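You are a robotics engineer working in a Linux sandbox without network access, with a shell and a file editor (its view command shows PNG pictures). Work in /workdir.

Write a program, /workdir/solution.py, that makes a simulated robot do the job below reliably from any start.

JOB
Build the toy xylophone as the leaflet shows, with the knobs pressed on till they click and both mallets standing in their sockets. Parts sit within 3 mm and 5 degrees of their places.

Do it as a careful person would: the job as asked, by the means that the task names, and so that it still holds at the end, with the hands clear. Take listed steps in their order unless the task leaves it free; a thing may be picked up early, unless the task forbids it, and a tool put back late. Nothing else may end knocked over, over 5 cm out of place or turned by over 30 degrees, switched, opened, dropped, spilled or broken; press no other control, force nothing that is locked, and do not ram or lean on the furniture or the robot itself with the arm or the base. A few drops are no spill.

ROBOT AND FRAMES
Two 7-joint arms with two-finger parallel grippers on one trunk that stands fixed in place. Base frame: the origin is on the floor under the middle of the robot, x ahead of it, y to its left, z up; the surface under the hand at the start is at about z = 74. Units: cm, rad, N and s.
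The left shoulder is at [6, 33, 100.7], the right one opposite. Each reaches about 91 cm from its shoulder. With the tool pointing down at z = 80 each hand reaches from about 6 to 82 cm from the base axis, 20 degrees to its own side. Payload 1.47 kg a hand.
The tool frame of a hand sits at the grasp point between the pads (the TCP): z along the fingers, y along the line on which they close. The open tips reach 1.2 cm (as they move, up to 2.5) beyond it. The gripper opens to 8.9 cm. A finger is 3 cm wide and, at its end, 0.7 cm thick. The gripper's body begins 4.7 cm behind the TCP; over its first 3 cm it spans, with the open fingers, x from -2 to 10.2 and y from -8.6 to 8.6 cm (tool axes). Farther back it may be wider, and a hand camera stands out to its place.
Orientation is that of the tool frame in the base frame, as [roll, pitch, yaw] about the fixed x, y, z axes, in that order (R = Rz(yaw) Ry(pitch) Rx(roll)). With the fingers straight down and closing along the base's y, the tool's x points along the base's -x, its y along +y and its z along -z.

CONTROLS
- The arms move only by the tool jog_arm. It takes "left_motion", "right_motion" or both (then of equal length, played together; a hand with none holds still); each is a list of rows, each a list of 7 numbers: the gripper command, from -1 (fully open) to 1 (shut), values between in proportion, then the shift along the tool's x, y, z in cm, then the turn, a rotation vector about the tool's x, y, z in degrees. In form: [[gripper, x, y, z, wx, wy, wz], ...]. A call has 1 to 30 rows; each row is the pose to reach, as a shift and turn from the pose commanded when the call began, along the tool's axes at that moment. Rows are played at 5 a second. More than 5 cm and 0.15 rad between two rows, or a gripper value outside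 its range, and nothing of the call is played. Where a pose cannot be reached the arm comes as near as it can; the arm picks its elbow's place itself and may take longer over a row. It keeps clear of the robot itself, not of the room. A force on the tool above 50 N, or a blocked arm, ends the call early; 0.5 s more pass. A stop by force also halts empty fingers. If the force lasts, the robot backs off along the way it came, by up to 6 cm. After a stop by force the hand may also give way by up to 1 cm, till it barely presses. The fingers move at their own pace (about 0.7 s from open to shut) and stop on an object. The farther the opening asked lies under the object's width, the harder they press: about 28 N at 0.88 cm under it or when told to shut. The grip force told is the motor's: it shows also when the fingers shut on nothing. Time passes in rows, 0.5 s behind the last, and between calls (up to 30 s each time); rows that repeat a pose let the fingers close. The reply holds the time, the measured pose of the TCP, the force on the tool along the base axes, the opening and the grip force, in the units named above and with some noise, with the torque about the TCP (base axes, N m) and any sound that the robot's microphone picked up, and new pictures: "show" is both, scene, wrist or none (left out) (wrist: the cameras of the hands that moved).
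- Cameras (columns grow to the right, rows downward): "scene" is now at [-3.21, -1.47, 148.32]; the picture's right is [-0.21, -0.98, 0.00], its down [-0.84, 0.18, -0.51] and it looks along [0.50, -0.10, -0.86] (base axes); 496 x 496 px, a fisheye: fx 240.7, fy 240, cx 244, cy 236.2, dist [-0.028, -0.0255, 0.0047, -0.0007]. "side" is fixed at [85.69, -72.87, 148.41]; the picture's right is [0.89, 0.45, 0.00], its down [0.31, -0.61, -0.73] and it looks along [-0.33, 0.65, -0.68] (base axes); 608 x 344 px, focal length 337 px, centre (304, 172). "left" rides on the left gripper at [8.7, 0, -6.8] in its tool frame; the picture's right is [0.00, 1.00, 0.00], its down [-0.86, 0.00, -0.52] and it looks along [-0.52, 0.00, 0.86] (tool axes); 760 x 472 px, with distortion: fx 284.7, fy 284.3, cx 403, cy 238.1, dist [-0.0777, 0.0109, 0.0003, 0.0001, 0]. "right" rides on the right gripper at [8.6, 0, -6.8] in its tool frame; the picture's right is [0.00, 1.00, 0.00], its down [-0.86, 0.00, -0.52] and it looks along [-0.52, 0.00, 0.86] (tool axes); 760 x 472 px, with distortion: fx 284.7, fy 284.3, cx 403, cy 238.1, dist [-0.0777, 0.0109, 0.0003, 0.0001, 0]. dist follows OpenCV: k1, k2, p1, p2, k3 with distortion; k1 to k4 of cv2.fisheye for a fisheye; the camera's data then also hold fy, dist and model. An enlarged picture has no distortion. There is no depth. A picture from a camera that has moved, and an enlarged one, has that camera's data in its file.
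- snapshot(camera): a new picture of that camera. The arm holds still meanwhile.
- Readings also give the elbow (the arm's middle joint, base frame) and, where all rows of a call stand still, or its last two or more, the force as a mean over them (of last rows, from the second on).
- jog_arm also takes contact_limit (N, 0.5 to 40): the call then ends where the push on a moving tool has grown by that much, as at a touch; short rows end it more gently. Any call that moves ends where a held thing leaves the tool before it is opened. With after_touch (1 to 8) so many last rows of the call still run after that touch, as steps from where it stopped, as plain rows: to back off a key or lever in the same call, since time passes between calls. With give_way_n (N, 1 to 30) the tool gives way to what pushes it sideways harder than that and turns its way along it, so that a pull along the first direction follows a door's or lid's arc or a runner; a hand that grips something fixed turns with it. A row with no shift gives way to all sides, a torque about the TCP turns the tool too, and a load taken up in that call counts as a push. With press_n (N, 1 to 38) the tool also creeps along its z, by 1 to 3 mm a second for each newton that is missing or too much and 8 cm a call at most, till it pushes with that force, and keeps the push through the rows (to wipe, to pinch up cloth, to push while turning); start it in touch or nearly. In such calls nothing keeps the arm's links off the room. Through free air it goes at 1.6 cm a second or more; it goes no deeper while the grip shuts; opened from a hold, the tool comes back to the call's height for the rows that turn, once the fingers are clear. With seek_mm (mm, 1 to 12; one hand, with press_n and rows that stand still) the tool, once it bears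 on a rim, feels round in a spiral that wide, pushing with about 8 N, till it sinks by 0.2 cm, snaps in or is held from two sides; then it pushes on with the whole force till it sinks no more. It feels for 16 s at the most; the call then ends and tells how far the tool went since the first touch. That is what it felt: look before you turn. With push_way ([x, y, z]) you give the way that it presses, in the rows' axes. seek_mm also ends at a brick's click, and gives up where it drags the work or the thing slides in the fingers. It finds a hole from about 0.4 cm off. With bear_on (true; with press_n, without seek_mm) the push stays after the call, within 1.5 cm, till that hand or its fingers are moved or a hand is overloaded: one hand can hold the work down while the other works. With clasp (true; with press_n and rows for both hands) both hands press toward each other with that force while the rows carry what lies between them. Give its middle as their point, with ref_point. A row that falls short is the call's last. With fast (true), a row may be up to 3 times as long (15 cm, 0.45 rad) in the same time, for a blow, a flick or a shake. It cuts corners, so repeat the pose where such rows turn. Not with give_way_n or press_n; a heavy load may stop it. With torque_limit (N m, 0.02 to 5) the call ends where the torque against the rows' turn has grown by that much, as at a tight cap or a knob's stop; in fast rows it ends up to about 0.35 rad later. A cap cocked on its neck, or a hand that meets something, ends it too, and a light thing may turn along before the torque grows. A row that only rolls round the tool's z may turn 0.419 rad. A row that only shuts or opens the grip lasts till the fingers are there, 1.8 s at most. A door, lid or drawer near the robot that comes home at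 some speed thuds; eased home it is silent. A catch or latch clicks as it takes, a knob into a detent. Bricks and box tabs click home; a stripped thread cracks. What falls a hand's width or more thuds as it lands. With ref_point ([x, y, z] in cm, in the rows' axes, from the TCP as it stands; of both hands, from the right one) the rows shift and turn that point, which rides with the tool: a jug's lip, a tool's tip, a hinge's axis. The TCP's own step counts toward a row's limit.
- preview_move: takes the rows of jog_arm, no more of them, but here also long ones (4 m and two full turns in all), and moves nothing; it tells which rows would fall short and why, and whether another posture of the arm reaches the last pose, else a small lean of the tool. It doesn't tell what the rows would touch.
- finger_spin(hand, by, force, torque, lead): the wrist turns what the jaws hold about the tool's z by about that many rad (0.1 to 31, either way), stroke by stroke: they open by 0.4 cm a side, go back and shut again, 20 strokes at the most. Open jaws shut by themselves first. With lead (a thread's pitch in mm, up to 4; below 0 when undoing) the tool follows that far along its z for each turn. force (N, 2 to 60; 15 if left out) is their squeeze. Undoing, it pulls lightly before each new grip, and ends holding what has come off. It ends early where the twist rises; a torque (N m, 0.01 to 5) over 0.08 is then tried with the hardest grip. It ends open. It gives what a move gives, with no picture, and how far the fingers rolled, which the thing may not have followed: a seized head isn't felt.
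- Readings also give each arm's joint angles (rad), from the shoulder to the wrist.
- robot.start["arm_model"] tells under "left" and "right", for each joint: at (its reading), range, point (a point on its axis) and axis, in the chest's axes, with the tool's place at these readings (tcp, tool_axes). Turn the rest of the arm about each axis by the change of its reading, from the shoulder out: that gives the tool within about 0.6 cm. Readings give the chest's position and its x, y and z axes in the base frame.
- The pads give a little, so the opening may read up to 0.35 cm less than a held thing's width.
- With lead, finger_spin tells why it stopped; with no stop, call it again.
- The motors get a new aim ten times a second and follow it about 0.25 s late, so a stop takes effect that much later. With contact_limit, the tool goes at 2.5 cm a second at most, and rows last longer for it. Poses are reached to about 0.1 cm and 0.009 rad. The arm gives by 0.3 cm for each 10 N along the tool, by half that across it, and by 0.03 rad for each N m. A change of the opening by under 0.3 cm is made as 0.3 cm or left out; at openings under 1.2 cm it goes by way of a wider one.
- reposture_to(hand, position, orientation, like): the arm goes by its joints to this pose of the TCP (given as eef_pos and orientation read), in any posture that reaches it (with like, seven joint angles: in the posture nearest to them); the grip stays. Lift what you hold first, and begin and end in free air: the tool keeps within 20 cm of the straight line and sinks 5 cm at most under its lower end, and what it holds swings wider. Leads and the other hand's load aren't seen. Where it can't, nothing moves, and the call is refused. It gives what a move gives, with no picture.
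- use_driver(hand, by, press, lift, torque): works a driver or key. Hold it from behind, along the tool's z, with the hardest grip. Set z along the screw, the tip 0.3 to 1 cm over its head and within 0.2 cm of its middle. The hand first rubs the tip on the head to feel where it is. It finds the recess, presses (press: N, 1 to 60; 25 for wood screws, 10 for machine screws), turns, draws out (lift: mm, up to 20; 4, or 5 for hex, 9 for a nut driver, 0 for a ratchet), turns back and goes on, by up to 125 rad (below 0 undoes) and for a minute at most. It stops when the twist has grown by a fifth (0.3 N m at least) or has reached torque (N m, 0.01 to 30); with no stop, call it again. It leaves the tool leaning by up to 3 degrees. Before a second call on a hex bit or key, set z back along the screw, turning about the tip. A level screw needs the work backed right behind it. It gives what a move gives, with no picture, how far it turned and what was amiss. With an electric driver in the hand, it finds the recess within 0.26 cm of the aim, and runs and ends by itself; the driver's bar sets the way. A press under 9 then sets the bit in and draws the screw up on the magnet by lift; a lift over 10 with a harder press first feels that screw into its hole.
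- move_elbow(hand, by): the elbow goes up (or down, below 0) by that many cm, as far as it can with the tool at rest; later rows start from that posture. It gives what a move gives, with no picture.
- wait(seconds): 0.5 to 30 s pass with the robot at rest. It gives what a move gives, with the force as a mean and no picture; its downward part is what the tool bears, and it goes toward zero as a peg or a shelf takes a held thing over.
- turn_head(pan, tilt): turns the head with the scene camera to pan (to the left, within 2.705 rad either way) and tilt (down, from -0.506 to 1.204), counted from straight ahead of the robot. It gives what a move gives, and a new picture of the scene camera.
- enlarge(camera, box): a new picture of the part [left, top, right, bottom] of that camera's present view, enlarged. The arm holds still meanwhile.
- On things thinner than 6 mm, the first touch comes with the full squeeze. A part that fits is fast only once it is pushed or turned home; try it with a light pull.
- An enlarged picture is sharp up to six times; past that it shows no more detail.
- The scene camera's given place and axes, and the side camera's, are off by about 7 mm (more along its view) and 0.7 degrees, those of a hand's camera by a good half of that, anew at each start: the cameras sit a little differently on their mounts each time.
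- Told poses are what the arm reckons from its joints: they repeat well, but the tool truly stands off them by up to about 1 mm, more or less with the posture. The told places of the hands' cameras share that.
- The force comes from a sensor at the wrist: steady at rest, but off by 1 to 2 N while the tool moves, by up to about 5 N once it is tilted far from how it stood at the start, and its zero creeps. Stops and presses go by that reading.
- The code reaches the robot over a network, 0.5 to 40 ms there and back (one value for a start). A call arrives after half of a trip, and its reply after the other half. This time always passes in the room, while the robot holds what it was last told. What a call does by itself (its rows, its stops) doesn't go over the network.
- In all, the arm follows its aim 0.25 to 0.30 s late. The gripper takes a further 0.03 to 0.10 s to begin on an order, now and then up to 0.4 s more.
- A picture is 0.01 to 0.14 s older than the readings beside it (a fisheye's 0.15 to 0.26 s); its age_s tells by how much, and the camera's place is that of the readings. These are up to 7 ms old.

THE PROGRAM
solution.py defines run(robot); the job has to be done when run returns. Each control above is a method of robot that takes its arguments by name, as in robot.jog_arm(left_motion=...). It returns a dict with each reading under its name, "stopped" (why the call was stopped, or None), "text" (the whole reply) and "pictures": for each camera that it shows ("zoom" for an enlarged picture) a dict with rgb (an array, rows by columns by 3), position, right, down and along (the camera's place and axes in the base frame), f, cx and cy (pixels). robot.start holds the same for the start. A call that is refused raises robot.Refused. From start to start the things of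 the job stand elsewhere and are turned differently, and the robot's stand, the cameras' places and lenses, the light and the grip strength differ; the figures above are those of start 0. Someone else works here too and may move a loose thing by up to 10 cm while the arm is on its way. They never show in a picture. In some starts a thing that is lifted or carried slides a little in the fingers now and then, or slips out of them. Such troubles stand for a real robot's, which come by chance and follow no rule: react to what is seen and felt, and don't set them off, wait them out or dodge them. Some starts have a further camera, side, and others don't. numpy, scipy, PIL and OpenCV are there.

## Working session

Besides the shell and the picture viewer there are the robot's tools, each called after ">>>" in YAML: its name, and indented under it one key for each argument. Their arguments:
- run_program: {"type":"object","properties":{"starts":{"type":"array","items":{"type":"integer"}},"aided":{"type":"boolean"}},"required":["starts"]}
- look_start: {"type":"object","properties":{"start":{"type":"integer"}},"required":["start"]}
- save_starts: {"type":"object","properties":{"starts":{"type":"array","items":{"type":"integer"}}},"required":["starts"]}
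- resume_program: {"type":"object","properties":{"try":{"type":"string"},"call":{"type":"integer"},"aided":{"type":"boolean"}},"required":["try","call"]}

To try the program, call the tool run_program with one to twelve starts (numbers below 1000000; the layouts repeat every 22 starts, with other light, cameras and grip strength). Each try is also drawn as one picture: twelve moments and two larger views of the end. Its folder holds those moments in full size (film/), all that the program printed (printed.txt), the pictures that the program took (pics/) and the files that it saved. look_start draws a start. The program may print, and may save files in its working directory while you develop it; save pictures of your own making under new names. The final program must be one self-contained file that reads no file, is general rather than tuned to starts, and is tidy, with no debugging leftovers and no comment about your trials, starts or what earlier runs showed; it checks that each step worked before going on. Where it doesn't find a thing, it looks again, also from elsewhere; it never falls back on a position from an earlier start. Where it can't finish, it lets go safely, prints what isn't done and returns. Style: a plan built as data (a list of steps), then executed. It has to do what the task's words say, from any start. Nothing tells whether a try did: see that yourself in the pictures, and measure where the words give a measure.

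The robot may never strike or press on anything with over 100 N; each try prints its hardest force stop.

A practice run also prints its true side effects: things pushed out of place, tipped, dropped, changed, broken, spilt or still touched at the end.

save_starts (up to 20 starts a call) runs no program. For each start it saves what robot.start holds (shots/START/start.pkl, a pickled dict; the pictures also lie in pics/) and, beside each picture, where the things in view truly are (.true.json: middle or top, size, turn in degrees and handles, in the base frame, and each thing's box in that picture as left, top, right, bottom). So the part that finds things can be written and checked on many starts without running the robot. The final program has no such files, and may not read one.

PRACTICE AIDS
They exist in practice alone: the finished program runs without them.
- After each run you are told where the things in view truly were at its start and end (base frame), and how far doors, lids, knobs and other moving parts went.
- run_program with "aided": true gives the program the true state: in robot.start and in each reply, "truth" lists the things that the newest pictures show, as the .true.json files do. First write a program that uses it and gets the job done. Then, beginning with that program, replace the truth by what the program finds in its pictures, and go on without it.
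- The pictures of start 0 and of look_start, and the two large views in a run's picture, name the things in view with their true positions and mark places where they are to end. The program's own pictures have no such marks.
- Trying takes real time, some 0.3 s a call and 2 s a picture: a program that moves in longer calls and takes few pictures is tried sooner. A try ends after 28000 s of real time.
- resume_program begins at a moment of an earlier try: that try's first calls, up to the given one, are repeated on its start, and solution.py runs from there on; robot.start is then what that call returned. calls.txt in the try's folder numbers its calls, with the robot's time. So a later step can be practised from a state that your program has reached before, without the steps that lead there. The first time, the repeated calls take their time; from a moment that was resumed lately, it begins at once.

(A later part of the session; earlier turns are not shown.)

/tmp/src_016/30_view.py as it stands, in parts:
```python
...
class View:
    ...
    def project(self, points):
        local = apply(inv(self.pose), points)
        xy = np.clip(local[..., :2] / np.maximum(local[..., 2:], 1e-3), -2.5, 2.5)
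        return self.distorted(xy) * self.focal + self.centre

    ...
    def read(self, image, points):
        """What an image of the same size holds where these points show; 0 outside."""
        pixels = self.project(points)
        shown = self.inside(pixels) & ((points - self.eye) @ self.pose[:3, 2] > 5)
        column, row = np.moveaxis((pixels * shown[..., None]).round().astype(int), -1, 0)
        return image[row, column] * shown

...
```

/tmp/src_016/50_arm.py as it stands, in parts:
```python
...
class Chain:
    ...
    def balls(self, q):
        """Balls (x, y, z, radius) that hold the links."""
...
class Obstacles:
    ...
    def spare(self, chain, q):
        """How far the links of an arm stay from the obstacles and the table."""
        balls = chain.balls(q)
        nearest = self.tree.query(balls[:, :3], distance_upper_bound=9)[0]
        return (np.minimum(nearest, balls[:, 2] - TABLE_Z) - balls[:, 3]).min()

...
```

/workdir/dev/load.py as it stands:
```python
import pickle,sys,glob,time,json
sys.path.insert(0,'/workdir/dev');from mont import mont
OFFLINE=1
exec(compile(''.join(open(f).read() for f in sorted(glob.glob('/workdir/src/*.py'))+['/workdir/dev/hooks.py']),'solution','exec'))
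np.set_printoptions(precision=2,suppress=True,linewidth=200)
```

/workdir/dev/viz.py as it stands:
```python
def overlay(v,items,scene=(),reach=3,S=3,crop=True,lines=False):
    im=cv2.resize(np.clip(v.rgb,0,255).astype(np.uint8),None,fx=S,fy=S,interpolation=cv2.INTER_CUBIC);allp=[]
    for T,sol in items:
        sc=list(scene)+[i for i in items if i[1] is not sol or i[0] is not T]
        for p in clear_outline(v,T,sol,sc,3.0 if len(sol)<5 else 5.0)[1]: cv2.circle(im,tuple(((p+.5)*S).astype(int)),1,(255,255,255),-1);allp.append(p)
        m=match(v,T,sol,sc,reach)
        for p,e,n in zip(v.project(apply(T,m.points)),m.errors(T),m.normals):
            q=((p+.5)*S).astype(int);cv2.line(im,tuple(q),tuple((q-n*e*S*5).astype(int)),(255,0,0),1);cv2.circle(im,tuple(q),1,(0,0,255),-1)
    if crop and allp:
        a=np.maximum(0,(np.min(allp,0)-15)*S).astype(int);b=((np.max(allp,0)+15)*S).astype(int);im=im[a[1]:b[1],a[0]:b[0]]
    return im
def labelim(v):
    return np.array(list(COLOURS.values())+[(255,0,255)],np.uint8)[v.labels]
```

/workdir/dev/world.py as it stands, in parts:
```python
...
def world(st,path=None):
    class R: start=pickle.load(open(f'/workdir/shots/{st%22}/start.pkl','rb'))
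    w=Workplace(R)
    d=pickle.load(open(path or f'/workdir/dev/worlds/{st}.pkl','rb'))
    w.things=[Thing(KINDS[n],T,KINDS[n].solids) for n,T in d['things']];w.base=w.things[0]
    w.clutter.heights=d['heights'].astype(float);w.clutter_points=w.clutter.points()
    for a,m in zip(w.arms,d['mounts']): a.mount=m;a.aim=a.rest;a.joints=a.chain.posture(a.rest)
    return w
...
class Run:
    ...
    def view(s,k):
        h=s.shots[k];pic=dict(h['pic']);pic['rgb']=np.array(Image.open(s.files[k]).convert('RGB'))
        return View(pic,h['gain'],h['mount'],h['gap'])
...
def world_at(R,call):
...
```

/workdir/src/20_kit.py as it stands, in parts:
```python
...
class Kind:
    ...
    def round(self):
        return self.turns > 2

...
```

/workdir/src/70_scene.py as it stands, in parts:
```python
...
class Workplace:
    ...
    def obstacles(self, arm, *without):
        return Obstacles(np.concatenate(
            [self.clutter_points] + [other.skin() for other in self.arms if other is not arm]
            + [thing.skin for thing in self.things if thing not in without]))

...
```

```bash
cd /workdir; cat src/00_head.py | sed -n 1,60p; cat src/30_view.py; cat dev/hooks.py
```

```text
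"""Builds the toy xylophone of the leaflet: rails, bars, keeper strips, knobs, mallets.

Lengths are in cm and angles in rad. A pose is a 4 x 4 matrix. The parts are found by
fitting their outlines to the pictures of the hand cameras, which are calibrated first.
"""
import contextlib
import functools
import itertools
from dataclasses import dataclass, replace

import cv2
import numpy as np
from scipy import ndimage
from scipy.spatial import ConvexHull, cKDTree
from scipy.spatial.transform import Rotation

TABLE_Z, TABLE_EDGE = 74.0, 19.5
UP = np.array([0.0, 0.0, 1.0])
DEG = np.pi / 180
SIDES = (1, -1)


class Trouble(Exception):
    """Something did not go as planned."""


class NoWay(Trouble):
    """An arm cannot get to a pose, and has not moved."""


# ---------------------------------------------------------------- poses

def pose(at=(0, 0, 0), turn=(0, 0, 0)):
    """The pose with this place and this rotation vector."""
    T = np.eye(4)
    T[:3, :3] = cv2.Rodrigues(np.array(turn, float))[0]
    T[:3, 3] = at
    return T


def upright(x, y, z, yaw=0.0):
    return pose((x, y, z), (0, 0, yaw))


def spun(yaw):
    return pose(turn=(0, 0, yaw))


def tool(at, yaw, pitch=0.0, roll=0.0):
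    """A tool that points down, its camera toward yaw; pitch swings the tips that way."""
    return (upright(*at, yaw) @ pose(turn=(np.pi, 0, 0)) @ pose(turn=(0, pitch, 0))
            @ pose(turn=(roll, 0, 0)))


def tool_angles(T):
    """Yaw, pitch and roll of a tool."""
    return np.array([yaw_of(T), np.arcsin(T[2, 0]), np.arctan2(-T[2, 1], -T[2, 2])])


def inv(T):
# ---------------------------------------------------------------- pictures

COLOURS = {
    "table": (135, 168, 138), "wood": (178, 146, 96), "brown": (72, 50, 38),
    "white": (190, 190, 176), "grey": (122, 126, 112), "black": (36, 39, 37),
    "red": (160, 52, 45), "orange": (203, 115, 55), "yellow": (185, 156, 36),
    "green": (44, 119, 55), "teal": (52, 147, 137), "blue": (52, 88, 150),
    "purple": (94, 61, 122), "pink": (199, 118, 147), "walnut": (98, 74, 53),
}


def hue_space(rgb):
    """Two colour ratios and a damped brightness, so that shade matters little."""
    r, g, b = np.moveaxis(np.log(np.maximum(np.asarray(rgb, np.float32), 0) + 8), -1, 0)
    return np.stack([r - g, b - g, 0.13 * (r + g + b)], -1)


HUES = {name: hue_space(rgb) for name, rgb in COLOURS.items()}


def unlike(hues, wanted):
    """How far hues lie from a material's, allowing for shade and some shine."""
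    off = hues - wanted
    light = off[..., 2] - np.clip(off[..., 2], -0.2, 0.06)
    strength = np.hypot(wanted[..., 0], wanted[..., 1])
    paler = -(off[..., 0] * wanted[..., 0] + off[..., 1] * wanted[..., 1]) / strength
    shine = np.clip(paler, 0, 0.5 * np.maximum(strength - 0.4, 0))
    return np.sqrt(off[..., 0] ** 2 + off[..., 1] ** 2 + 1.5 * light ** 2
                   - shine * (2 * paler - shine) + 1e-6)


class View:
    """A picture of a hand camera; the mount says how that camera differs from its told pose."""

    def __init__(self, picture, gain, mount, gap):
        self.told = pose(picture["position"])
        axes = np.array([picture[k] for k in ("right", "down", "along")]).T
        self.told[:3, :3] = Rotation.from_matrix(axes).as_matrix()
        self.tool = self.told @ inv(CAMERA)
        self.pose = self.told @ mount
        self.focal = np.array([picture["f"], picture.get("fy", picture["f"])])
        self.centre = np.array([picture["cx"], picture["cy"]]) - 0.5
        self.dist = np.array(picture.get("dist", np.zeros(5)), float)
        self.own = [(self.tool, hand_solids(gap))]
        rgb = np.asarray(picture["rgb"], np.float32)
        self.size = np.array(rgb.shape[1::-1])
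        self.gain = self.balance(rgb, gain)
        self.rgb = rgb * self.gain

    def balance(self, rgb, gain):
        """The gains that give the table its usual colour, starting from the last ones, if any."""
        pixels = grid(*(np.arange(0, side, 6) for side in self.size))
        x, y, _ = self.on_plane(pixels, TABLE_Z).T
        bare = self.silhouette(self.own, 6)[tuple(pixels.T[::-1])] == 0
        colours = rgb[tuple(pixels[bare & (x > 24) & (x < 98) & (np.abs(y) < 48)].T[::-1])]
        if gain is None:
            gain = COLOURS["table"] / np.median(colours, 0)
        for width in (0.2, 0.1):
            table = norm(hue_space(colours * gain) - HUES["table"], 1) < width
            if table.sum() > 300:
                gain = COLOURS["table"] / np.median(colours[table], 0)
        return np.float32(gain)

    @property
    def eye(self):
        return self.pose[:3, 3]

    def distorted(self, xy):
        k1, k2, p1, p2, k3 = self.dist
        x, y = xy[..., 0], xy[..., 1]
        r = x * x + y * y
        s = 1 + r * (k1 + r * (k2 + r * k3))
        return np.stack([x * s + 2 * p1 * x * y + p2 * (r + 2 * x * x),
                         y * s + 2 * p2 * x * y + p1 * (r + 2 * y * y)], -1)

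    def project(self, points):
        local = apply(inv(self.pose), points)
        xy = np.clip(local[..., :2] / np.maximum(local[..., 2:], 1e-3), -2.5, 2.5)
        return self.distorted(xy) * self.focal + self.centre

    def rays(self, pixels):
        seen = (np.asarray(pixels, float) - self.centre) / self.focal
        xy = seen.copy()
        for _ in range(8):
            xy += seen - self.distorted(xy)
        return unit(np.concatenate([xy, np.ones_like(xy[..., :1])], -1)) @ self.pose[:3, :3].T

    def on_plane(self, pixels, z):
        rays = self.rays(pixels)
        return self.eye + rays * (z - self.eye[2]) / np.minimum(rays[..., 2:], -1e-3)

    def inside(self, pixels, margin=4):
        return ((pixels > margin) & (pixels < self.size - 1 - margin)).all(-1)

    def sample(self, pixels):
        """The colours at a 2-d array of pixels."""
        return cv2.remap(self.rgb, pixels.astype(np.float32), None, cv2.INTER_LINEAR,
                         borderMode=cv2.BORDER_REPLICATE)

    def read(self, image, points):
        """What an image of the same size holds where these points show; 0 outside."""
        pixels = self.project(points)
        shown = self.inside(pixels) & ((points - self.eye) @ self.pose[:3, 2] > 5)
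        column, row = np.moveaxis((pixels * shown[..., None]).round().astype(int), -1, 0)
        return image[row, column] * shown

    def labels(self):
        """For each pixel, the index of the likest material, or -1."""
        hues = hue_space(cv2.GaussianBlur(self.rgb, (0, 0), 0.7))
        distances = np.array([unlike(hues, hue) for hue in HUES.values()])
        return np.where(distances.min(0) < 0.45, distances.argmin(0), -1).astype(np.int8)

    def mask(self, materials):
        return np.isin(self.labels, [list(HUES).index(m) for m in materials]).astype(np.uint8)

    def silhouette(self, scene, grow):
        """The pixels that the solids of a scene cover, grown by so many pixels."""
        covered = np.zeros(self.size[::-1], np.uint8)
        share = np.linspace(0, 1, 6)[:, None, None]
        for T, solids in scene:
            for solid in solids:
                edges = solid.outline(apply(inv(T), self.eye))
                points = apply(T, share * edges[:, 0] + (1 - share) * edges[:, 1]).reshape(-1, 3)
                points = points[(points - self.eye) @ self.pose[:3, 2] > 1]
                if len(points) > 2:
                    corners = cv2.convexHull(self.project(points).round().astype(np.int32))
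                    cv2.fillConvexPoly(covered, corners, 1)
        return cv2.dilate(covered, np.ones((2 * grow + 1,) * 2, np.uint8))




import pickle, time
np.set_printoptions(precision=2, suppress=True, linewidth=200)
SHOTS, NOW, CALLS, MARKS = [], [0.0], [0], {}
SHOW = np.array([1, 1, 1, 57.3, 57.3, 57.3])
LOGF = open("log.txt", "w") if "OFFLINE" not in globals() else None
def log(*a):
    print(f"[{NOW[0]:.0f}|c{CALLS[0]}|s{len(SHOTS)-1}]", *[round(float(x), 2) if isinstance(x, (float, np.floating)) else x for x in a], flush=True, file=LOGF)
def note(arm, reply):
    NOW[0] = reply["time_s"]; CALLS[0] += NOW[0] > 0
    odd = [l for l in reply["text"].split("\n") if l and not l.startswith(("left_", "right_", "time_s", "chest", "head", "stopped", "truth")) and "picture" not in l and "joints allow" not in l]
    stop = reply["stopped"] or ""
    if "as much as was asked" in stop and len(stop) < 190: stop = ""
    if (stop or odd) and reply["time_s"] > 0: log("  !", arm.side, stop[:200], [o[:200] for o in odd], arm.force)
def true_change(kind, guess, frame):
    truth = SHOTS[-1].get("truth")
    if not truth: return ""
    truth = truth["things"] if isinstance(truth, dict) else truth
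    mid = apply(guess, kind.bounds.mean(0))
    near = min((t for t in truth if kind.name in t["name"]), key=lambda t: norm(t["centre"] - mid), default=None)
    if near is None or norm(near["centre"] - mid) > 8: return "-"
    return f"{(near['centre'] - mid) @ frame[:3, :3]} t{near['tilt']}"
VERBOSE = False
def true_of(kind, place):
    for shot in SHOTS[::-1][:4]:
        truth = shot.get("truth")
        if not truth: return ""
        truth = truth["things"] if isinstance(truth, dict) else truth
        for t in truth:
            if kind.name in t["name"] and norm(t["centre"] - place) < 6: return f"true {t['centre']} t{t['tilt']} y{t['yaw']}"
    return "-"
def mark(w, move):
    log("MOVE", describe(move))
    MARKS[CALLS[0]] = dict(dump(w), seated=[(k.name, s) for k, s in w.seated], gains=[a.gain for a in w.arms], aims=[a.aim for a in w.arms], openings=[a.opening for a in w.arms], fetched=[t.fetched for t in w.things])
def keep(arm, picture):
    SHOTS.append(dict(side=arm.side, pic={k: v for k, v in picture.items() if k != "rgb"}, gap=arm.gap, gain=arm.gain, mount=arm.mount, q=arm.joints, aim=arm.aim, call=CALLS[0], truth=arm.reply.get("truth"), fits=[]))
def fitted(views, e):
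    if len(views) == 1 and SHOTS and np.allclose(views[0].eye, (views[0].told @ SHOTS[-1]["mount"])[:3, 3]) and np.allclose(views[0].told[:3, 3], SHOTS[-1]["pic"]["position"]):
        name = next((k.name for k in (BASE, LEAFLET, HOLDER, *PARTS) if k.solids[0] is e.solids[0]), None)
        SHOTS[-1]["fits"].append(dict(name=name, n=len(e.solids), guess=e.guess, pose=e.pose, share=e.share, frame=e.frame, spread=e.spread))
def dump(w):
    return dict(things=[(t.kind.name, t.pose) for t in w.things], heights=w.clutter.heights.astype(np.uint8), mounts=[a.mount for a in w.arms], joints=[a.joints for a in w.arms])
def describe(m):
    h=m.hold;y,p,r=tool_angles(h.after)/DEG;sk=yaw_of(h.before@inv(h.after))/DEG
    return f'{m.thing.kind.name} {m.arm.side[0]} c{m.cost:.0f} p{p:.0f} o{h.after[0,3]:.0f}'+(f' r{r:.0f}' if abs(r)>1 else '')+(f' k{sk:.0f}' if abs(sk)>1 else '')+(f' s{m.swivel}' if m.swivel else '')+(' slant' if m.slant else '')+f' {m.start[0,3]:.0f},{m.start[1,3]:.0f}'+(' LAY' if m.step is LAY_DOWN else '')+f' >{m.goal[0,3]:.0f},{m.goal[1,3]:.0f}'
```

```bash
cd /workdir; sed -n 208,287p runs/019_start77/log.txt | grep -v " press" | cut -c1-220; grep -i -E "knob" runs/019_start77/printed.txt | head -5; ls runs/019_start77; python3 -c "
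import json
" ; grep -h -A12 "knob" shots/11/pics/000_scene.true.json | head -0
```

```text
[1054|c482|s153]  seated 0.98 0.06 0.13 tilt 0.59 
[1060|c484|s153] MOVE knob l c2 p0 o0 64,19 >57,21
[1067|c487|s154]  at pick 0.9 [-0.11 -0.02 -0.    0.    0.   -0.11] [0.04 0.02] wide 0.9
[1072|c490|s154]  gap 1.77 [-1.1  0.7 -0.3]
[1074|c492|s155]  held 0.84 [ 0.03  0.01 -0.1   0.    0.01  0.  ] true 
[1074|c492|s155] DROP knob 7 16 [60.94 20.06 87.47]
[1077|c494|s155]   ! left  ['heard: thud'] [-0.6  0.6 -0.7]
[1079|c496|s155] TROUBLE dropped on purpose
[1130|c522|s165] stock [] base 0.93 [('knob', array([60.4, 20.5]))]
[1130|c522|s165]  leads 0.75@[60. 20. 75.] 0.74@[60. 20. 75.] 0.27@[ 71. -64.  76.] 0.26@[65. 67. 77.] 0.16@[47. -3. 80.] 0.12@[ 53. -42.  78.] 0.05@[57. 21. 80.] 0.05@[48. 22. 80.]
[1160|c531|s169]   base 0.87 [-0.1   0.   -0.02]
[1160|c531|s169]  study [60.35 20.43 74.85] merit 0.65 [60.38 20.32 74.85] tilt 0.0 yaw 93.72 tidy True 
[1160|c531|s169] MOVE knob l c2 p0 o0 64,34 >57,21
[1171|c534|s170]  at pick 0.9 [-0.   -0.04 -0.    0.    0.   -0.43] [0.03 0.03] wide 0.9
[1176|c537|s170]  gap 1.77 [-0.7  1.   0.1]
[1178|c539|s171]  held 0.87 [ 0.01  0.01 -0.05 -0.    0.01 -0.02] true 
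[1184|c541|s172]   base 0.75 [-0.01 -0.06 -0.02]
[1184|c541|s172]  held 0.0 [0. 0. 0. 0. 0. 0.] true 
[1184|c541|s172] TROUBLE the knob is not in the fingers as it should be
[1236|c567|s182] stock [] base 0.92 [('knob', array([60.7, 37.8]))]
[1236|c567|s182]  leads 0.78@[61. 38. 75.] 0.77@[61. 38. 75.] 0.12@[ 64. -48.  79.] 0.06@[48. 22. 80.] 0.06@[56. 21. 80.] 0.00@[64. 34. 75.] 0.00@[52. -4. 80.] 0.00@[47. -4. 80.]
[1265|c577|s186]  study [60.68 37.82 75.07] merit 0.88 [60.64 37.84 74.85] tilt 0.0 yaw 83.0 tidy True 
[1265|c577|s186] MOVE knob l c2 p10 o-0 61,38 >57,21
[1274|c580|s187]  at pick 0.89 [-0.02 -0.01 -0.   -0.    0.    0.04] [0.03 0.02] wide 0.89
[1279|c583|s187]  gap 1.8 [-1.6  0.2 -0.1]
[1282|c585|s188]  held 0.88 [ 0.09  0.02 -0.07 -0.    0.01 -0.  ] true 
[1286|c587|s189]   base 0.76 [-0.12  0.   -0.01]
[1286|c587|s189]  held 0.88 [ 0.09  0.02 -0.07 -0.    0.01 -0.01] true 
[1286|c587|s189]    misfit 0.08 height 4.06
[1289|c589|s190]   base 0.71 [-0.01 -0.01  0.  ]
[1289|c589|s190]  held 0.85 [ 0.1   0.02 -0.06  0.    0.02 -0.01] true 
[1289|c589|s190]    misfit 0.08 height 1.74
[1292|c591|s190]  lower 0.31
[1298|c596|s191]   base 0.75 [-0.01 -0.02  0.  ]
[1303|c598|s191]  tap left 0.16
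[1306|c601|s191]   ! left  ['heard: snap'] [ 0.4 -0.9 15.7]
[1314|c605|s191] MOVE knob l c2 p0 o0 59,44 >48,22
[1320|c608|s192]  at pick 0.9 [-0.02 -0.02 -0.    0.    0.   -0.34] [0.02 0.04] wide 0.9
[1325|c611|s192]  gap 1.77 [-1.3  0.3 -0.4]
[1328|c613|s193]  held 0.87 [-0.01  0.01 -0.05 -0.    0.03 -0.02] true 
[1335|c615|s194]   base 0.75 [ 0.04 -0.02 -0.01]
[1335|c615|s194]  held 0.87 [-0.01  0.01 -0.06  0.    0.01 -0.02] true 
[1335|c615|s194]    misfit 0.06 height 4.11
[1337|c617|s195]   base 0.74 [ 0.   -0.02 -0.02]
[1337|c617|s195]  held 0.85 [ 0.    0.01 -0.05 -0.    0.03 -0.01] true 
[1337|c617|s195]    misfit 0.01 height 1.71
[1340|c619|s195]  lower 0.25
[1346|c624|s196]   base 0.75 [-0.02  0.   -0.01]
[1351|c626|s196]  tap left 0.17
[1354|c629|s196]   ! left  ['heard: snap'] [-1.4 -0.6 19.6]
[1361|c633|s196] MOVE knob l c3 p10 o-0 76,39 >52,-4
[1368|c636|s197]  at pick 0.87 [ 0.01 -0.06 -0.   -0.    0.   -0.21] [0.02 0.03] wide 0.87
[1373|c639|s197]  gap 1.77 [-0.8  0.   0. ]
[1376|c641|s198]  held 0.87 [ 0.08  0.01 -0.07 -0.    0.    0.01] true 
[1381|c643|s199]   base 0.88 [ 0.12  0.13 -0.02]
[1381|c643|s199]  held 0.83 [ 0.08  0.02 -0.06 -0.    0.01  0.01] true 
[1381|c643|s199]    misfit 0.29 height 4.07
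[1383|c645|s200]   base 0.84 [ 0.01 -0.02 -0.  ]
[1383|c645|s200]  held 0.73 [ 0.09  0.02 -0.06  0.    0.02  0.01] true 
[1383|c645|s200]    misfit 0.02 height 1.72
[1387|c647|s200]  lower 0.25
[1392|c652|s201]   base 0.83 [ 0.01  0.02 -0.  ]
[1398|c654|s201]  tap left 0.16
[1402|c658|s201]   ! left  ['heard: snap'] [ 0.6 -0.1 19.5]
[1409|c662|s201] TROUBLE no knob was found within reach
[1452|c684|s211] stock [] base 0.95 []
[1452|c684|s211] TROUBLE no knob was found within reach
Setback: the knob is not in the fingers as it should be.
Setback: no knob was found within reach.
Setback: no knob was found within reach.
Setback: no knob was found within reach.
Setback: no knob was found within reach.
calls.txt
film
film.png
log.pkl
log.txt
pics
printed.txt
solution.py
```

```bash
cd /workdir; sed -n 95,235p src/20_kit.py
```

```text
def hole(x, y, z, radius, material="black"):
    return lathe(material, x, y, [(radius, z - 0.01), (radius, z + 0.003)], 14)


def base_solids():
    corners = [(-15.46, 5.67), (15.46, 3.28)]
    solids = [Solid("wood", np.concatenate([ring(x, s * y, z, 1.2, 32) for x, y in corners
                                            for s in SIDES for z in (0.3, PLATE_TOP)]))]
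    post = [(0.3, PLATE_TOP), (0.3, POST_TOP - 0.4), (0.13, POST_TOP)]
    for s in SIDES:
        solids += [lathe("steel", x, s * y, post) for x, y in POSTS]
        solids += [lathe("wood", SOCKET[0], s * SOCKET[1], [(1.0, PLATE_TOP), (1.0, SOCKET_TOP)])]
    return solids


def rail_solids():
    solids = [box("brown", (-11.87, 11.87), (-0.7, 0.7), (0, 1.15)),
              box("white", (-11.87, 11.87), (-0.5, 0.5), (1.15, 1.3))]
    for s in SIDES:
        solids += [box("brown", (s * 11.87, s * 13.84), (-0.7, 0.7), (0, 2.9)),
                   hole(s * 12.83, 0, 2.9, 0.35)]
    pin = [(0.2, 1.3), (0.2, 2.5), (0.08, 2.85)]
    return solids + [lathe("steel", (k - 3.5) * 2.807, 0, pin, 10) for k in range(8)]


def strip_solids(material, length, width, holes_at, hole_radius):
    return ([box(material, (-length / 2, length / 2), (-width / 2, width / 2), (0, 1))]
            + [hole(s * holes_at, 0, 1, hole_radius) for s in SIDES])


def knob_solids():
    dome = [(0.9 * np.cos(a), 1.08 + 0.62 * np.sin(a)) for a in np.linspace(0, 1.45, 7)]
    return [lathe("black", 0, 0, [(0.9, 0)] + dome)]


def mallet_solids():
    head = [(1.1 * np.cos(a), 13.9 + 1.1 * np.sin(a)) for a in np.linspace(-1.45, 1.45, 11)]
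    return [lathe("red", 0, 0, head), lathe("wood", 0, 0, [(0.3, 0), (0.3, 13)], 14)]


def edge_pinch(y, offsets, lean):
    """A strip that stands on its edge is gripped by its faces, and leant over till it falls."""
    return Pinch([pose((x, -y, 0.5), (s * np.pi / 2, 0, 0)) for x in offsets for s in SIDES],
                 1.0, (lean,))


def bar_kind(colour, length):
    return Kind(f"{colour} bar", strip_solids(colour, length, 2.4, 0.276 * length, 0.275),
                (colour,), width=2.4, grip=(0.25, 1.0), offsets=(0, -2, 2, -4, 4),
                pinch=edge_pinch(0.8, (0, -3, 3), 48))


LONG_GRIPS, LONG_TAPS = (4.5, 6, 3, 1.5, 0, 7.5, -2, -4, -6.5, 9), (-9.8, 9.8)
BASE = Kind("base", base_solids(), ("wood",), turns=1, proof=0.45)
RAIL = Kind("rail", rail_solids(), ("brown", "walnut", "white", "grey"), count=2, width=1.4,
            grip=(0.2, 1.15), offsets=LONG_GRIPS, taps=LONG_TAPS,
            pinch=Pinch([upright(s * 12.85, 0, 2.4, np.pi / 2) for s in SIDES], 1.97, (15, 30)))
BARS = [bar_kind(colour, 15 - 0.7 * k) for k, colour in enumerate(BAR_COLOURS)]
KEEPER = Kind("keeper strip", strip_solids("white", 27.68, 1.4, 12.83, 0.35), ("white", "grey"),
              count=2, width=1.4, grip=(0.2, 1.0), offsets=LONG_GRIPS, taps=LONG_TAPS,
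              pinch=edge_pinch(0.7, (0, -5, 5), 46))
KNOB = Kind("knob", knob_solids(), ("black",), count=4, turns=18, width=1.8, grip=(0.35, 1.2),
            pinch=Pinch([upright(0, 0, 0.7), pose((0, 0, 0.85), (np.pi / 2, 0, 0))], 1.8,
                        (0, 15, 30, 90, 105)))
MALLET = Kind("mallet", mallet_solids(), ("red",), count=2, turns=18, width=2.2, grip=(12.6, 15.2),
              pinch=Pinch([upright(0, 0, 13.9)], 2.2, (86.5,)))
HOLDER = Kind("mallet holder", [box("walnut", (-4.5, 4.5), (-2.6, 2.6), (0, 4))],
              ("walnut", "brown"))
LEAFLET = Kind("leaflet", [Solid("white", [(x, s * 21.2, z) for s in SIDES for x, z in
                                           ((0, 0), (17, 29), (19.5, 29), (19.5, 0))])],
               ("white", "grey"))
PARTS = [RAIL, *BARS, KEEPER, KNOB, MALLET]


@dataclass(frozen=True, eq=False)
class Step:
    """Parts of one kind go into these seats, given in the frame of the base."""
    kind: Kind
    seats: list
    lead: float             # how far above its seat a part meets its posts, pins or socket
    drop: float = 0.0       # how far above its seat it is let go; below 0, only once it stands
    click: bool = False     # it has to be pressed till it clicks


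def strip_seats(z):
    (x, y), (dx, dy) = POSTS.mean(0), POSTS[1] - POSTS[0]
    return [upright(x, s * y, z, s * np.arctan2(dy, dx)) for s in SIDES]


LAY_DOWN = Step(None, [], 0.0, drop=0.1)
PLAN = [
    Step(RAIL, strip_seats(PLATE_TOP), POST_TOP - PLATE_TOP, drop=0.2),
    *(Step(bar, [upright(-11.5 + 2.8 * k, 0, FELT_TOP, np.pi / 2)], PIN_TOP - FELT_TOP, drop=0.95)
      for k, bar in enumerate(BARS)),
    Step(KEEPER, strip_seats(BLOCK_TOP), POST_TOP - BLOCK_TOP, drop=0.2),
    Step(KNOB, [upright(x, s * y, KEEPER_TOP) for x, y in POSTS for s in SIDES],
         POST_TOP - KEEPER_TOP, drop=0.25, click=True),
    Step(MALLET, [upright(SOCKET[0], s * SOCKET[1], PLATE_TOP) for s in SIDES],
         SOCKET_TOP - PLATE_TOP, drop=-0.3),
]


# ---------------------------------------------------------------- the hand

OPEN = 8.88
CAMERA = pose((8.66, 0, -6.73), (0, -31.1 * DEG, 0)) @ spun(np.pi / 2)
HAND_BODY = [
    Solid("hand", [*grid((-2.3, 2.6), (-5.1, 5.1), [-4.7]), *grid((-3.5, 3.7), (-5, 5), [-12]),
                   *grid((-3.7, 3.7), (-4.4, 4.4), [-15.5])]),
    box("hand", (-5.7, -3), (-1.9, 1.9), (-12.1, -8.1)),
    lathe("hand", 0, 0, [(4.6, -15), (4.6, -20)], 12),
]
CAMERA_BODY = [
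    Solid("hand", [(x, s * 1.4, z) for s in SIDES for x, z in
                   ((7.4, -7.8), (9.9, -6.5), (11.2, -8.7), (8.9, -10), (3.6, -12.9), (3.6, -11.4))]),
]


def tip_of(gap):
    """How far the fingertips reach beyond the TCP."""
    return np.sqrt(5.5 ** 2 - (gap / 2 - 0.9) ** 2) - 3.02


@functools.lru_cache(maxsize=None)
def finger_solids(gap):
    half, tip = gap / 2, tip_of(gap)
    knuckle = np.interp(gap, (0, 2.5, OPEN), (5.3, 6.5, 8.8)), -3.7 - 0.35 * gap
    link = [(half, tip - 4.1), (half + 1.5, tip - 4.1), knuckle, (5, -5 - 0.45 * gap), (1.5, -4.7)]
    solids = []
    for s in SIDES:
        solids += [box("finger", (-1.5, 1.5), (s * half, s * (half + 0.68)), (tip - 4.2, tip)),
                   box("finger", (-1.25, 1.25), (s * (half + 0.6), s * (half + 1.35)),
                       (tip - 4.7, tip - 1.1)),
                   Solid("hand", [(x, s * y, z) for x in (-1.55, 1.55) for y, z in link])]
    return solids


def hand_solids(gap):
    return finger_solids(round(gap, 1)) + HAND_BODY
```

```bash
cd /workdir; cat > /tmp/v1.py <<'E'
exec(open('/workdir/dev/world.py').read())
R=Run('019_start77')
ims=[]
for k in (166,167,168,169):
    v=R.view(k);p=v.project(np.array([60.4,20.3,75.])).astype(int)
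    im=np.clip(v.rgb,0,255).astype(np.uint8)
    x0,y0=np.clip(p[0]-80,0,600),np.clip(p[1]-60,0,352)
    ims.append(cv2.resize(im[y0:y0+120,x0:x0+160],None,fx=3,fy=3,interpolation=cv2.INTER_CUBIC))
Image.fromarray(np.vstack([np.hstack(ims[:2]),np.hstack(ims[2:])])).save('dev/a.png')
R=Run('019_start66')
ims=[]
for k in (200,201,202,203):
    v=R.view(k);p=v.project(np.array([34.7,-7.9,77.])).astype(int)
    im=np.clip(v.rgb,0,255).astype(np.uint8)
    x0,y0=np.clip(p[0]-80,0,600),np.clip(p[1]-60,0,352)
    ims.append(cv2.resize(im[y0:y0+120,x0:x0+160],None,fx=3,fy=3,interpolation=cv2.INTER_CUBIC))
Image.fromarray(np.vstack([np.hstack(ims[:2]),np.hstack(ims[2:])])).save('dev/b.png')
E
python3 /tmp/v1.py; sed -n 1,95p src/20_kit.py
```

```text
# ---------------------------------------------------------------- the kit and the plan

PLATE_TOP, FELT_TOP, SOCKET_TOP, PIN_TOP = 1.6, 2.9, 4.2, 4.45
BLOCK_TOP, KEEPER_TOP, POST_TOP = 4.5, 5.5, 6.5
POSTS = np.array([(-14.5, 4.347), (11.1, 2.581)])
SOCKET = (14.7, 2.0)
BAR_COLOURS = ("red", "orange", "yellow", "green", "teal", "blue", "purple", "pink")


@dataclass(frozen=True)
class Pinch:
    """How a part that has toppled is gripped and stood up again."""
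    places: list        # poses in the part: the pads meet there, closing along y
    width: float
    leans: tuple        # degrees from upright at which it may be let go on the table


@dataclass(eq=False)
class Kind:
    """A sort of thing: its shape, the colours it is found by, and how it is gripped."""
    name: str
    solids: list
    paints: tuple
    count: int = 1
    turns: int = 2              # how many turns about its z leave it as it was
    width: float = 0.0          # between the pads
    grip: tuple = (0.0, 0.0)    # the heights between which the pads lie on it
    offsets: tuple = (0.0,)     # grip places along it, the best first
    taps: tuple = (0.0,)        # places along it where the fingertips press it home
    pinch: Pinch = None
    proof: float = 0.55         # the share of its outline that has to be seen

    @property
    def round(self):
        return self.turns > 2

    def bulk(self):
        return Solid("load", np.concatenate([solid.points for solid in self.solids]))

    @property
    def bounds(self):
        return np.array([self.bulk.points.min(0), self.bulk.points.max(0)])

    def spine(self, count, inset=0.0):
        """Points along its long axis, from end to end but for the inset."""
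        axis = np.eye(3)[2 * self.round]
        half = np.ptp(self.bounds, axis=0) @ axis / 2 - inset
        middle = self.bulk.centre if self.round else self.solids[0].centre
        return middle + np.linspace(-half, half, count)[:, None] * axis

    def alike(self, T):
        """All poses that fill the same space as this one."""
        return [T @ spun(2 * np.pi * k / self.turns) for k in range(self.turns)]

    def foot(self, T):
        """The height of the lowest point."""
        return apply(T, self.bulk.points)[:, 2].min()

    def tipped(self, angle):
        """The pose in which it touches the floor z = 0, tipped over, with its middle over 0."""
        T = pose(turn=(0, angle, 0) if self.round else (-angle, 0, 0))
        return shifted(T, (*-apply(T, self.bulk.centre)[:2], -self.foot(T)))


@dataclass(eq=False)
class Thing:
    kind: Kind
    pose: np.ndarray
    solids: list
    fetched: bool = False       # it has been laid down at a handier spot

    @property
    def place(self):
        return apply(self.pose, self.kind.bulk.centre)

    @property
    def toppled(self):
        return self.pose[2, 2] < np.cos(45 * DEG)

    @property
    def tidy(self):
        """Whether it stands upright on the table, or in its holder."""
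        return self.pose[2, 2] > np.cos(0.5 * DEG) and self.pose[2, 3] < TABLE_Z + 0.6

    def among(self, things):
        """Whether one of these things is of its kind and at its place."""
        return any(other.kind is self.kind and norm(other.place - self.place) < 1 for other in things)

    @property
    def skin(self):
        return apply(self.pose, np.concatenate([solid.skin for solid in self.solids]))


def hole(x, y, z, radius, material="black"):
```

View /workdir/dev/a.png

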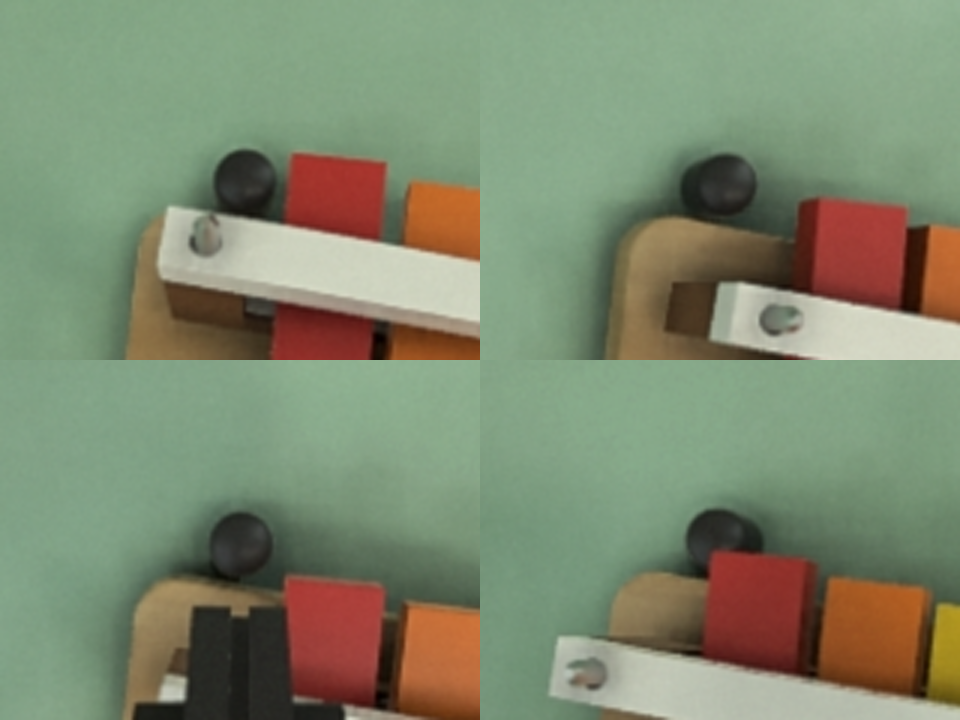

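View /workdir/dev/b.png

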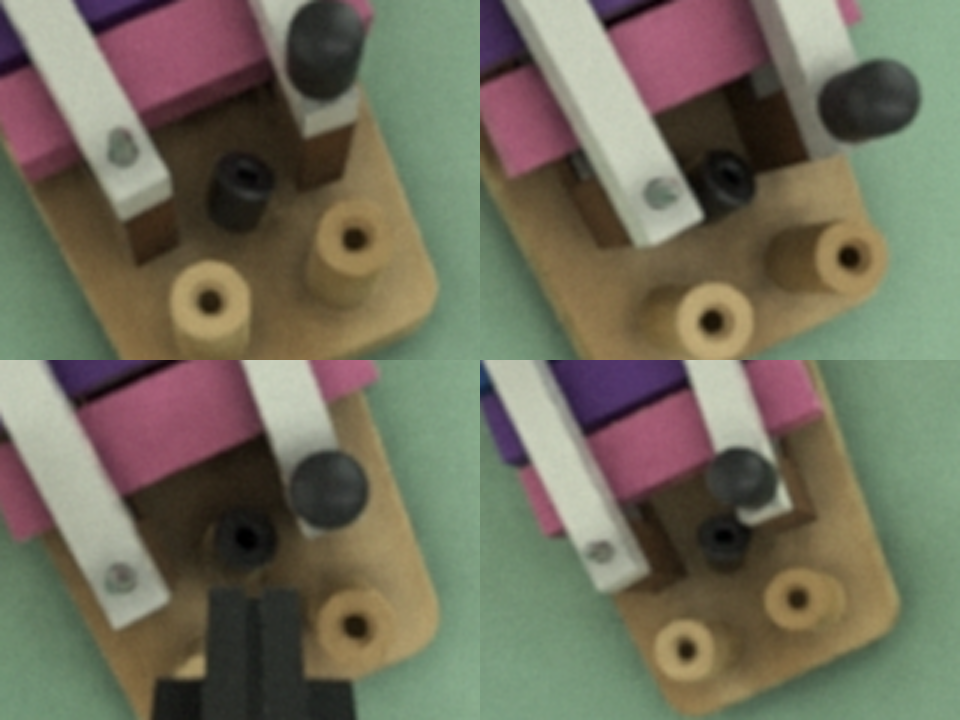

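```bash
cd /workdir; grep -n -B8 -A14 -m1 "blocked\|force" runs/019_start61/log.txt | cut -c1-250 | tail -30; echo; grep -n -E "care|joints off|  !|swing" runs/019_start75/log.txt | grep -v heard | cut -c1-250 | head -20; for r in runs/018* runs/019*; do echo $r $(grep -c "care 0.6" $r/log.txt) $(grep -c "care 0.2" $r/log.txt) $(grep -c "joints off" $r/log.txt); done
```

```text
199-[1023|c455|s136]  study [36.69 -0.45 75.22] merit 0.92 [36.65 -0.38 74.71] tilt 90.0 yaw -88.94 tidy False 
200-[1023|c455|s136] MOVE keeper strip r c3 p-0 o5 r-90 36,-0 LAY >40,30
201-[1037|c458|s137]  at pick 0.98 [ 0.06  0.02  0.   -0.   -0.   -0.03] [0.01 0.11] wide 0.98
202-[1042|c461|s137]  gap 1.0 [ 0.1  1.2 -0.1]
203-[1101|c490|s147] stock [] base 0.91 []
204-[1101|c490|s147]  leads 0.98@[40. 30. 75.] 0.98@[40. 30. 75.] 0.53@[78. -7. 76.] 0.49@[78. -5. 77.] 0.40@[53. -1. 79.] 0.10@[19. 48. 78.] 0.10@[46. -2. 79.] 0.02@[ 62. -51.  81.]
205-[1101|c490|s147]   care 0.2
206-[1134|c494|s149]   care 0.2
207:[1139|c495|s149]   ! left stopped in row 1 (left hand): the arm was blocked (forearm on something outside); the commanded pose is now the measured one ['the left forearm leant on something, up to 96 N', 'hardest press of base, trunk or arm so far
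208-[1139|c495|s149] TROUBLE the left arm was stopped: stopped in row 1 (left hand): the arm was blocked (forearm on something outside); the commanded pose is now the measured one
209-[1139|c495|s149]   swing left 1 [ 0.52 -1.03 -0.48  3.   -0.81  0.71  0.68] [37.51 30.41 94.38]
210-[1141|c496|s149]   ! left  ['hardest press of base, trunk or arm so far: 92 N', 'stops so far: 1'] [ 0.2 -0.4 -0.2]
211-[1142|c497|s149]   ! left  ['hardest press of base, trunk or arm so far: 92 N', 'stops so far: 1'] [-0.1 -0.2 -0.1]
212-[1144|c498|s150]   ! left  ['hardest press of base, trunk or arm so far: 92 N', 'stops so far: 1'] [ 0.2 -0.4 -0.1]
213-[1146|c499|s150]   ! left  ['hardest press of base, trunk or arm so far: 92 N', 'stops so far: 1'] [ 0.3 -0.4 -0.2]
214-[1148|c500|s151]   ! left  ['hardest press of base, trunk or arm so far: 92 N', 'stops so far: 1'] [ 0.2 -0.5 -0.5]
215-[1149|c501|s151]   ! left  ['hardest press of base, trunk or arm so far: 92 N', 'stops so far: 1'] [ 0.2 -0.5 -0.4]
216-[1152|c502|s152]   ! left  ['hardest press of base, trunk or arm so far: 92 N', 'stops so far: 1'] [ 0.1 -0.7 -0.3]
217-[1153|c503|s152]   ! left  ['hardest press of base, trunk or arm so far: 92 N', 'stops so far: 1'] [ 0.1 -0.6 -0.4]
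218-[1156|c504|s153]   ! left  ['hardest press of base, trunk or arm so far: 92 N', 'stops so far: 1'] [ 0.3 -0.6 -0.3]
219-[1157|c505|s153]   ! left  ['hardest press of base, trunk or arm so far: 92 N', 'stops so far: 1'] [ 0.3 -0.6 -0.3]
220-[1161|c506|s154]   ! left  ['hardest press of base, trunk or arm so far: 92 N', 'stops so far: 1'] [ 0.1 -0.2 -0.2]
221-[1162|c507|s154]   ! left  ['hardest press of base, trunk or arm so far: 92 N', 'stops so far: 1'] [-0.2 -0.3  0. ]

64:[289|c146|s47]   care 0.2
65:[304|c147|s47]   ! left stopped in row 1 (left hand): the arm was blocked (forearm on something outside); the commanded pose is now the measured one ['the left forearm leant on something, up to 36 N', 'stops so far: 1'] [ 0.2 -0.1 -0.2]
67:[306|c148|s47]   ! left  ['stops so far: 1'] [ 0.2 -0.2 -0.1]
68:[306|c149|s47]   ! left  ['stops so far: 1'] [ 0.2 -0.1 -0.1]
69:[309|c150|s48]   ! left  ['stops so far: 1'] [ 0.2  0.  -0.1]
70:[310|c151|s48]   ! left  ['stops so far: 1'] [ 0.2  0.1 -0.1]
71:[312|c152|s49]   ! left  ['stops so far: 1'] [0.4 0.1 0.1]
72:[313|c153|s49]   ! left  ['stops so far: 1'] [0.5 0.1 0.1]
73:[317|c154|s50]   ! left  ['stops so far: 1'] [ 0.4 -0.1 -0.4]
74:[318|c155|s50]   ! left  ['stops so far: 1'] [ 0.3 -0.1 -0.3]
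75:[320|c156|s51]   ! left  ['stops so far: 1'] [ 0.3  0.1 -0.1]
76:[321|c157|s51]   ! left  ['stops so far: 1'] [ 0.3  0.  -0.2]
77:[324|c158|s52]   ! left  ['stops so far: 1'] [ 0.3 -0.1 -0.1]
78:[325|c159|s52]   ! left  ['stops so far: 1'] [ 0.1 -0.2 -0.1]
79:[326|c160|s52]   ! right  ['stops so far: 1'] [-0.1 -0.1  0.5]
80:[329|c161|s53]   ! right  ['stops so far: 1'] [-0.1 -0.5 -0.5]
81:[330|c162|s53]   ! right  ['stops so far: 1'] [-0.1 -0.7 -0.4]
82:[332|c163|s54]   ! right  ['stops so far: 1'] [ 0.2 -0.4 -0.7]
83:[333|c164|s54]   ! right  ['stops so far: 1'] [ 0.  -0.6 -0.3]
84:[336|c165|s55]   ! right  ['stops so far: 1'] [ 0.1 -0.7 -0.5]
runs/018_start36 0 0 0
runs/018_start39 0 0 0
runs/018_start41 0 0 0
runs/018_start43 0 0 1
runs/018_start44 0 0 0
runs/018_start45 1 1 0
runs/018_start46 1 0 1
runs/018_start47 0 0 0
runs/018_start51 0 0 0
runs/018_start55 0 0 0
runs/018_start57 0 0 0
runs/018_start60 0 0 0
runs/019_start61 4 22 1
runs/019_start63 8 0 0
runs/019_start66 3 3 1
runs/019_start69 6 2 2
runs/019_start72 8 3 1
runs/019_start75 4 4 0
runs/019_start77 5 1 1
runs/019_start79 7 0 1
```

```bash
cd /workdir; cat > /tmp/v2.py <<'E'
exec(open('/workdir/dev/world.py').read())
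for name,call,k,q in (('019_start61',455,149,[0.52,-1.03,-0.48,3.,-0.81,0.71,0.68]),('019_start75',146,47,None)):
    R=Run(name);w=world_at(R,call);arm=w.arms[0];ob=w.obstacles(arm)
    print(name,arm.chain.limits.T)
    for j in range(k-3,k+3):
        s=R.shots[j];print(j,s['side'],s['call'],s['aim'][:3,3],s['q'],'spare',round(ob.spare(arm.chain,s['q']),1), 'maxy',(arm.chain.balls(s['q'])[:,1]+arm.chain.balls(s['q'])[:,3]).max().round(1))
    if q is not None:
        b=arm.chain.balls(np.array(q));print(b[np.argsort(-b[:,1]-b[:,3])[:3]],ob.spare(arm.chain,np.array(q)))
    P=w.clutter_points;P=P[(P[:,2]>110)&(P[:,1]>0)]
    print([(x,P[np.abs(P[:,0]-x)<.3][:,1].min()) for x in (0,5,10,20,30,40,60)])
E
python3 /tmp/v2.py; sed -n 56,66p runs/019_start75/log.txt | cut -c1-200; sed -n 145,149p runs/019_start75/calls.txt | cut -c1-200
```

```text
019_start61 [[-3.05 -2.02 -3.05 -0.05 -3.05 -1.66 -3.05]
 [ 3.05  2.06  3.05  3.16  3.05  3.11  3.05]]
146 right 486 [ 55.04  -0.   101.77] [ 0.12  0.12  0.59  1.93 -0.6   0.77  1.06] spare 29.4 maxy 40.7
147 right 488 [ 35.04  -0.   101.77] [ 0.31 -0.43  0.65  2.38 -0.25  0.8   1.1 ] spare 28.7 maxy 42.9
148 left 492 [32.55 40.59 94.32] [-0.19 -1.27 -0.29  3.13 -0.14  0.76 -0.28] spare 23.3 maxy 49.6
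149 left 494 [37.55 29.59 94.32] [ 0.06 -0.97  0.11  3.05  0.02  0.52  0.13] spare 25.7 maxy 47.0
150 left 497 [ 41.  33. 110.] [-0.   -0.43  0.    2.07 -0.    1.5   0.  ] spare 28.7 maxy 46.3
151 left 499 [ 56.04  26.   101.77] [ 0.   -0.24  0.15  2.36 -0.09  0.48  0.23] spare 29.2 maxy 45.4
[[ -3.28  53.67 121.36   5.2 ]
 [-10.78  53.06 116.81   5.8 ]
 [ -0.69  51.43 120.37   5.2 ]] -1.4277995581153355
[(0, np.float64(55.5)), (5, np.float64(55.5)), (10, np.float64(55.5)), (20, np.float64(55.5)), (30, np.float64(55.5)), (40, np.float64(55.5)), (60, np.float64(56.0))]
019_start75 [[-3.05 -2.02 -3.05 -0.05 -3.05 -1.66 -3.05]
 [ 3.05  2.06  3.05  3.16  3.05  3.11  3.05]]
44 right 138 [ 54.04 -33.   101.77] [-0.01 -0.33  0.01  2.44  0.    0.49  0.  ] spare 29.0 maxy 46.2
45 right 140 [ 73.04 -33.   101.77] [-0.01  0.3   0.01  1.73 -0.01  0.57  0.01] spare 29.1 maxy 46.4
46 right 142 [ 69.04  -5.   101.77] [ 0.46  0.4   0.01  1.56 -0.37  0.73  0.69] spare 28.8 maxy 38.1
47 right 144 [ 49.04  -5.   101.77] [ 0.58 -0.15  0.09  2.23 -0.5   0.7   1.  ] spare 29.4 maxy 43.9
48 left 149 [ 41.  33. 110.] [ 0.   -0.43  0.    2.07  0.    1.5   0.  ] spare 28.7 maxy 46.3
49 left 151 [ 48.04  40.   101.77] [-0.02 -0.54 -0.17  2.6   0.02  0.54 -0.21] spare 28.2 maxy 49.8
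[(0, np.float64(56.0)), (5, np.float64(56.0)), (10, np.float64(56.0)), (20, np.float64(56.0)), (30, np.float64(56.0)), (40, np.float64(56.0)), (60, np.float64(57.0))]
[225|c111|s35] MOVE yellow bar l c6 p0 o-0 46,35 >47,3
[230|c114|s36]  at pick 0.87 [-0.   -0.05 -0.03  0.06 -0.04 -0.15] [0.01 0.02] wide 0.87
[235|c117|s36]  gap 2.4 [0.1 0.  0.2]
[238|c119|s37]  held 0.83 [-0.05 -0.03 -0.05  0.01  0.34  0.  ] true 
[238|c119|s37] DROP yellow bar 8 14 [46.42 13.46 86.72]
[244|c123|s37] TROUBLE dropped on purpose
[289|c146|s47] stock [] base 0.96 [('yellow bar', array([43.5, 16. ]))]
[289|c146|s47]  leads 0.81@[44. 16. 75.] 0.81@[44. 16. 75.] 0.00@[46. 35. 75.] 0.00@[47.  3. 77.] -0.17@[ 63. -59.  75.] -1.36@[83. 10. 78.] -7.08@[83. -6. 77.]
[289|c146|s47]   care 0.2
[304|c147|s47]   ! left stopped in row 1 (left hand): the arm was blocked (forearm on something outside); the commanded pose is now the measured one ['the left forearm leant on something, up to 36 N',
[304|c147|s47] TROUBLE the left arm was stopped: stopped in row 1 (left hand): the arm was blocked (forearm on something outside); the commanded pose is now the measured one
145 287.9 s jog_arm
146 289.2 s reposture_to
147 303.6 s jog_arm
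148 305.6 s reposture_to
149 306.5 s jog_arm
```

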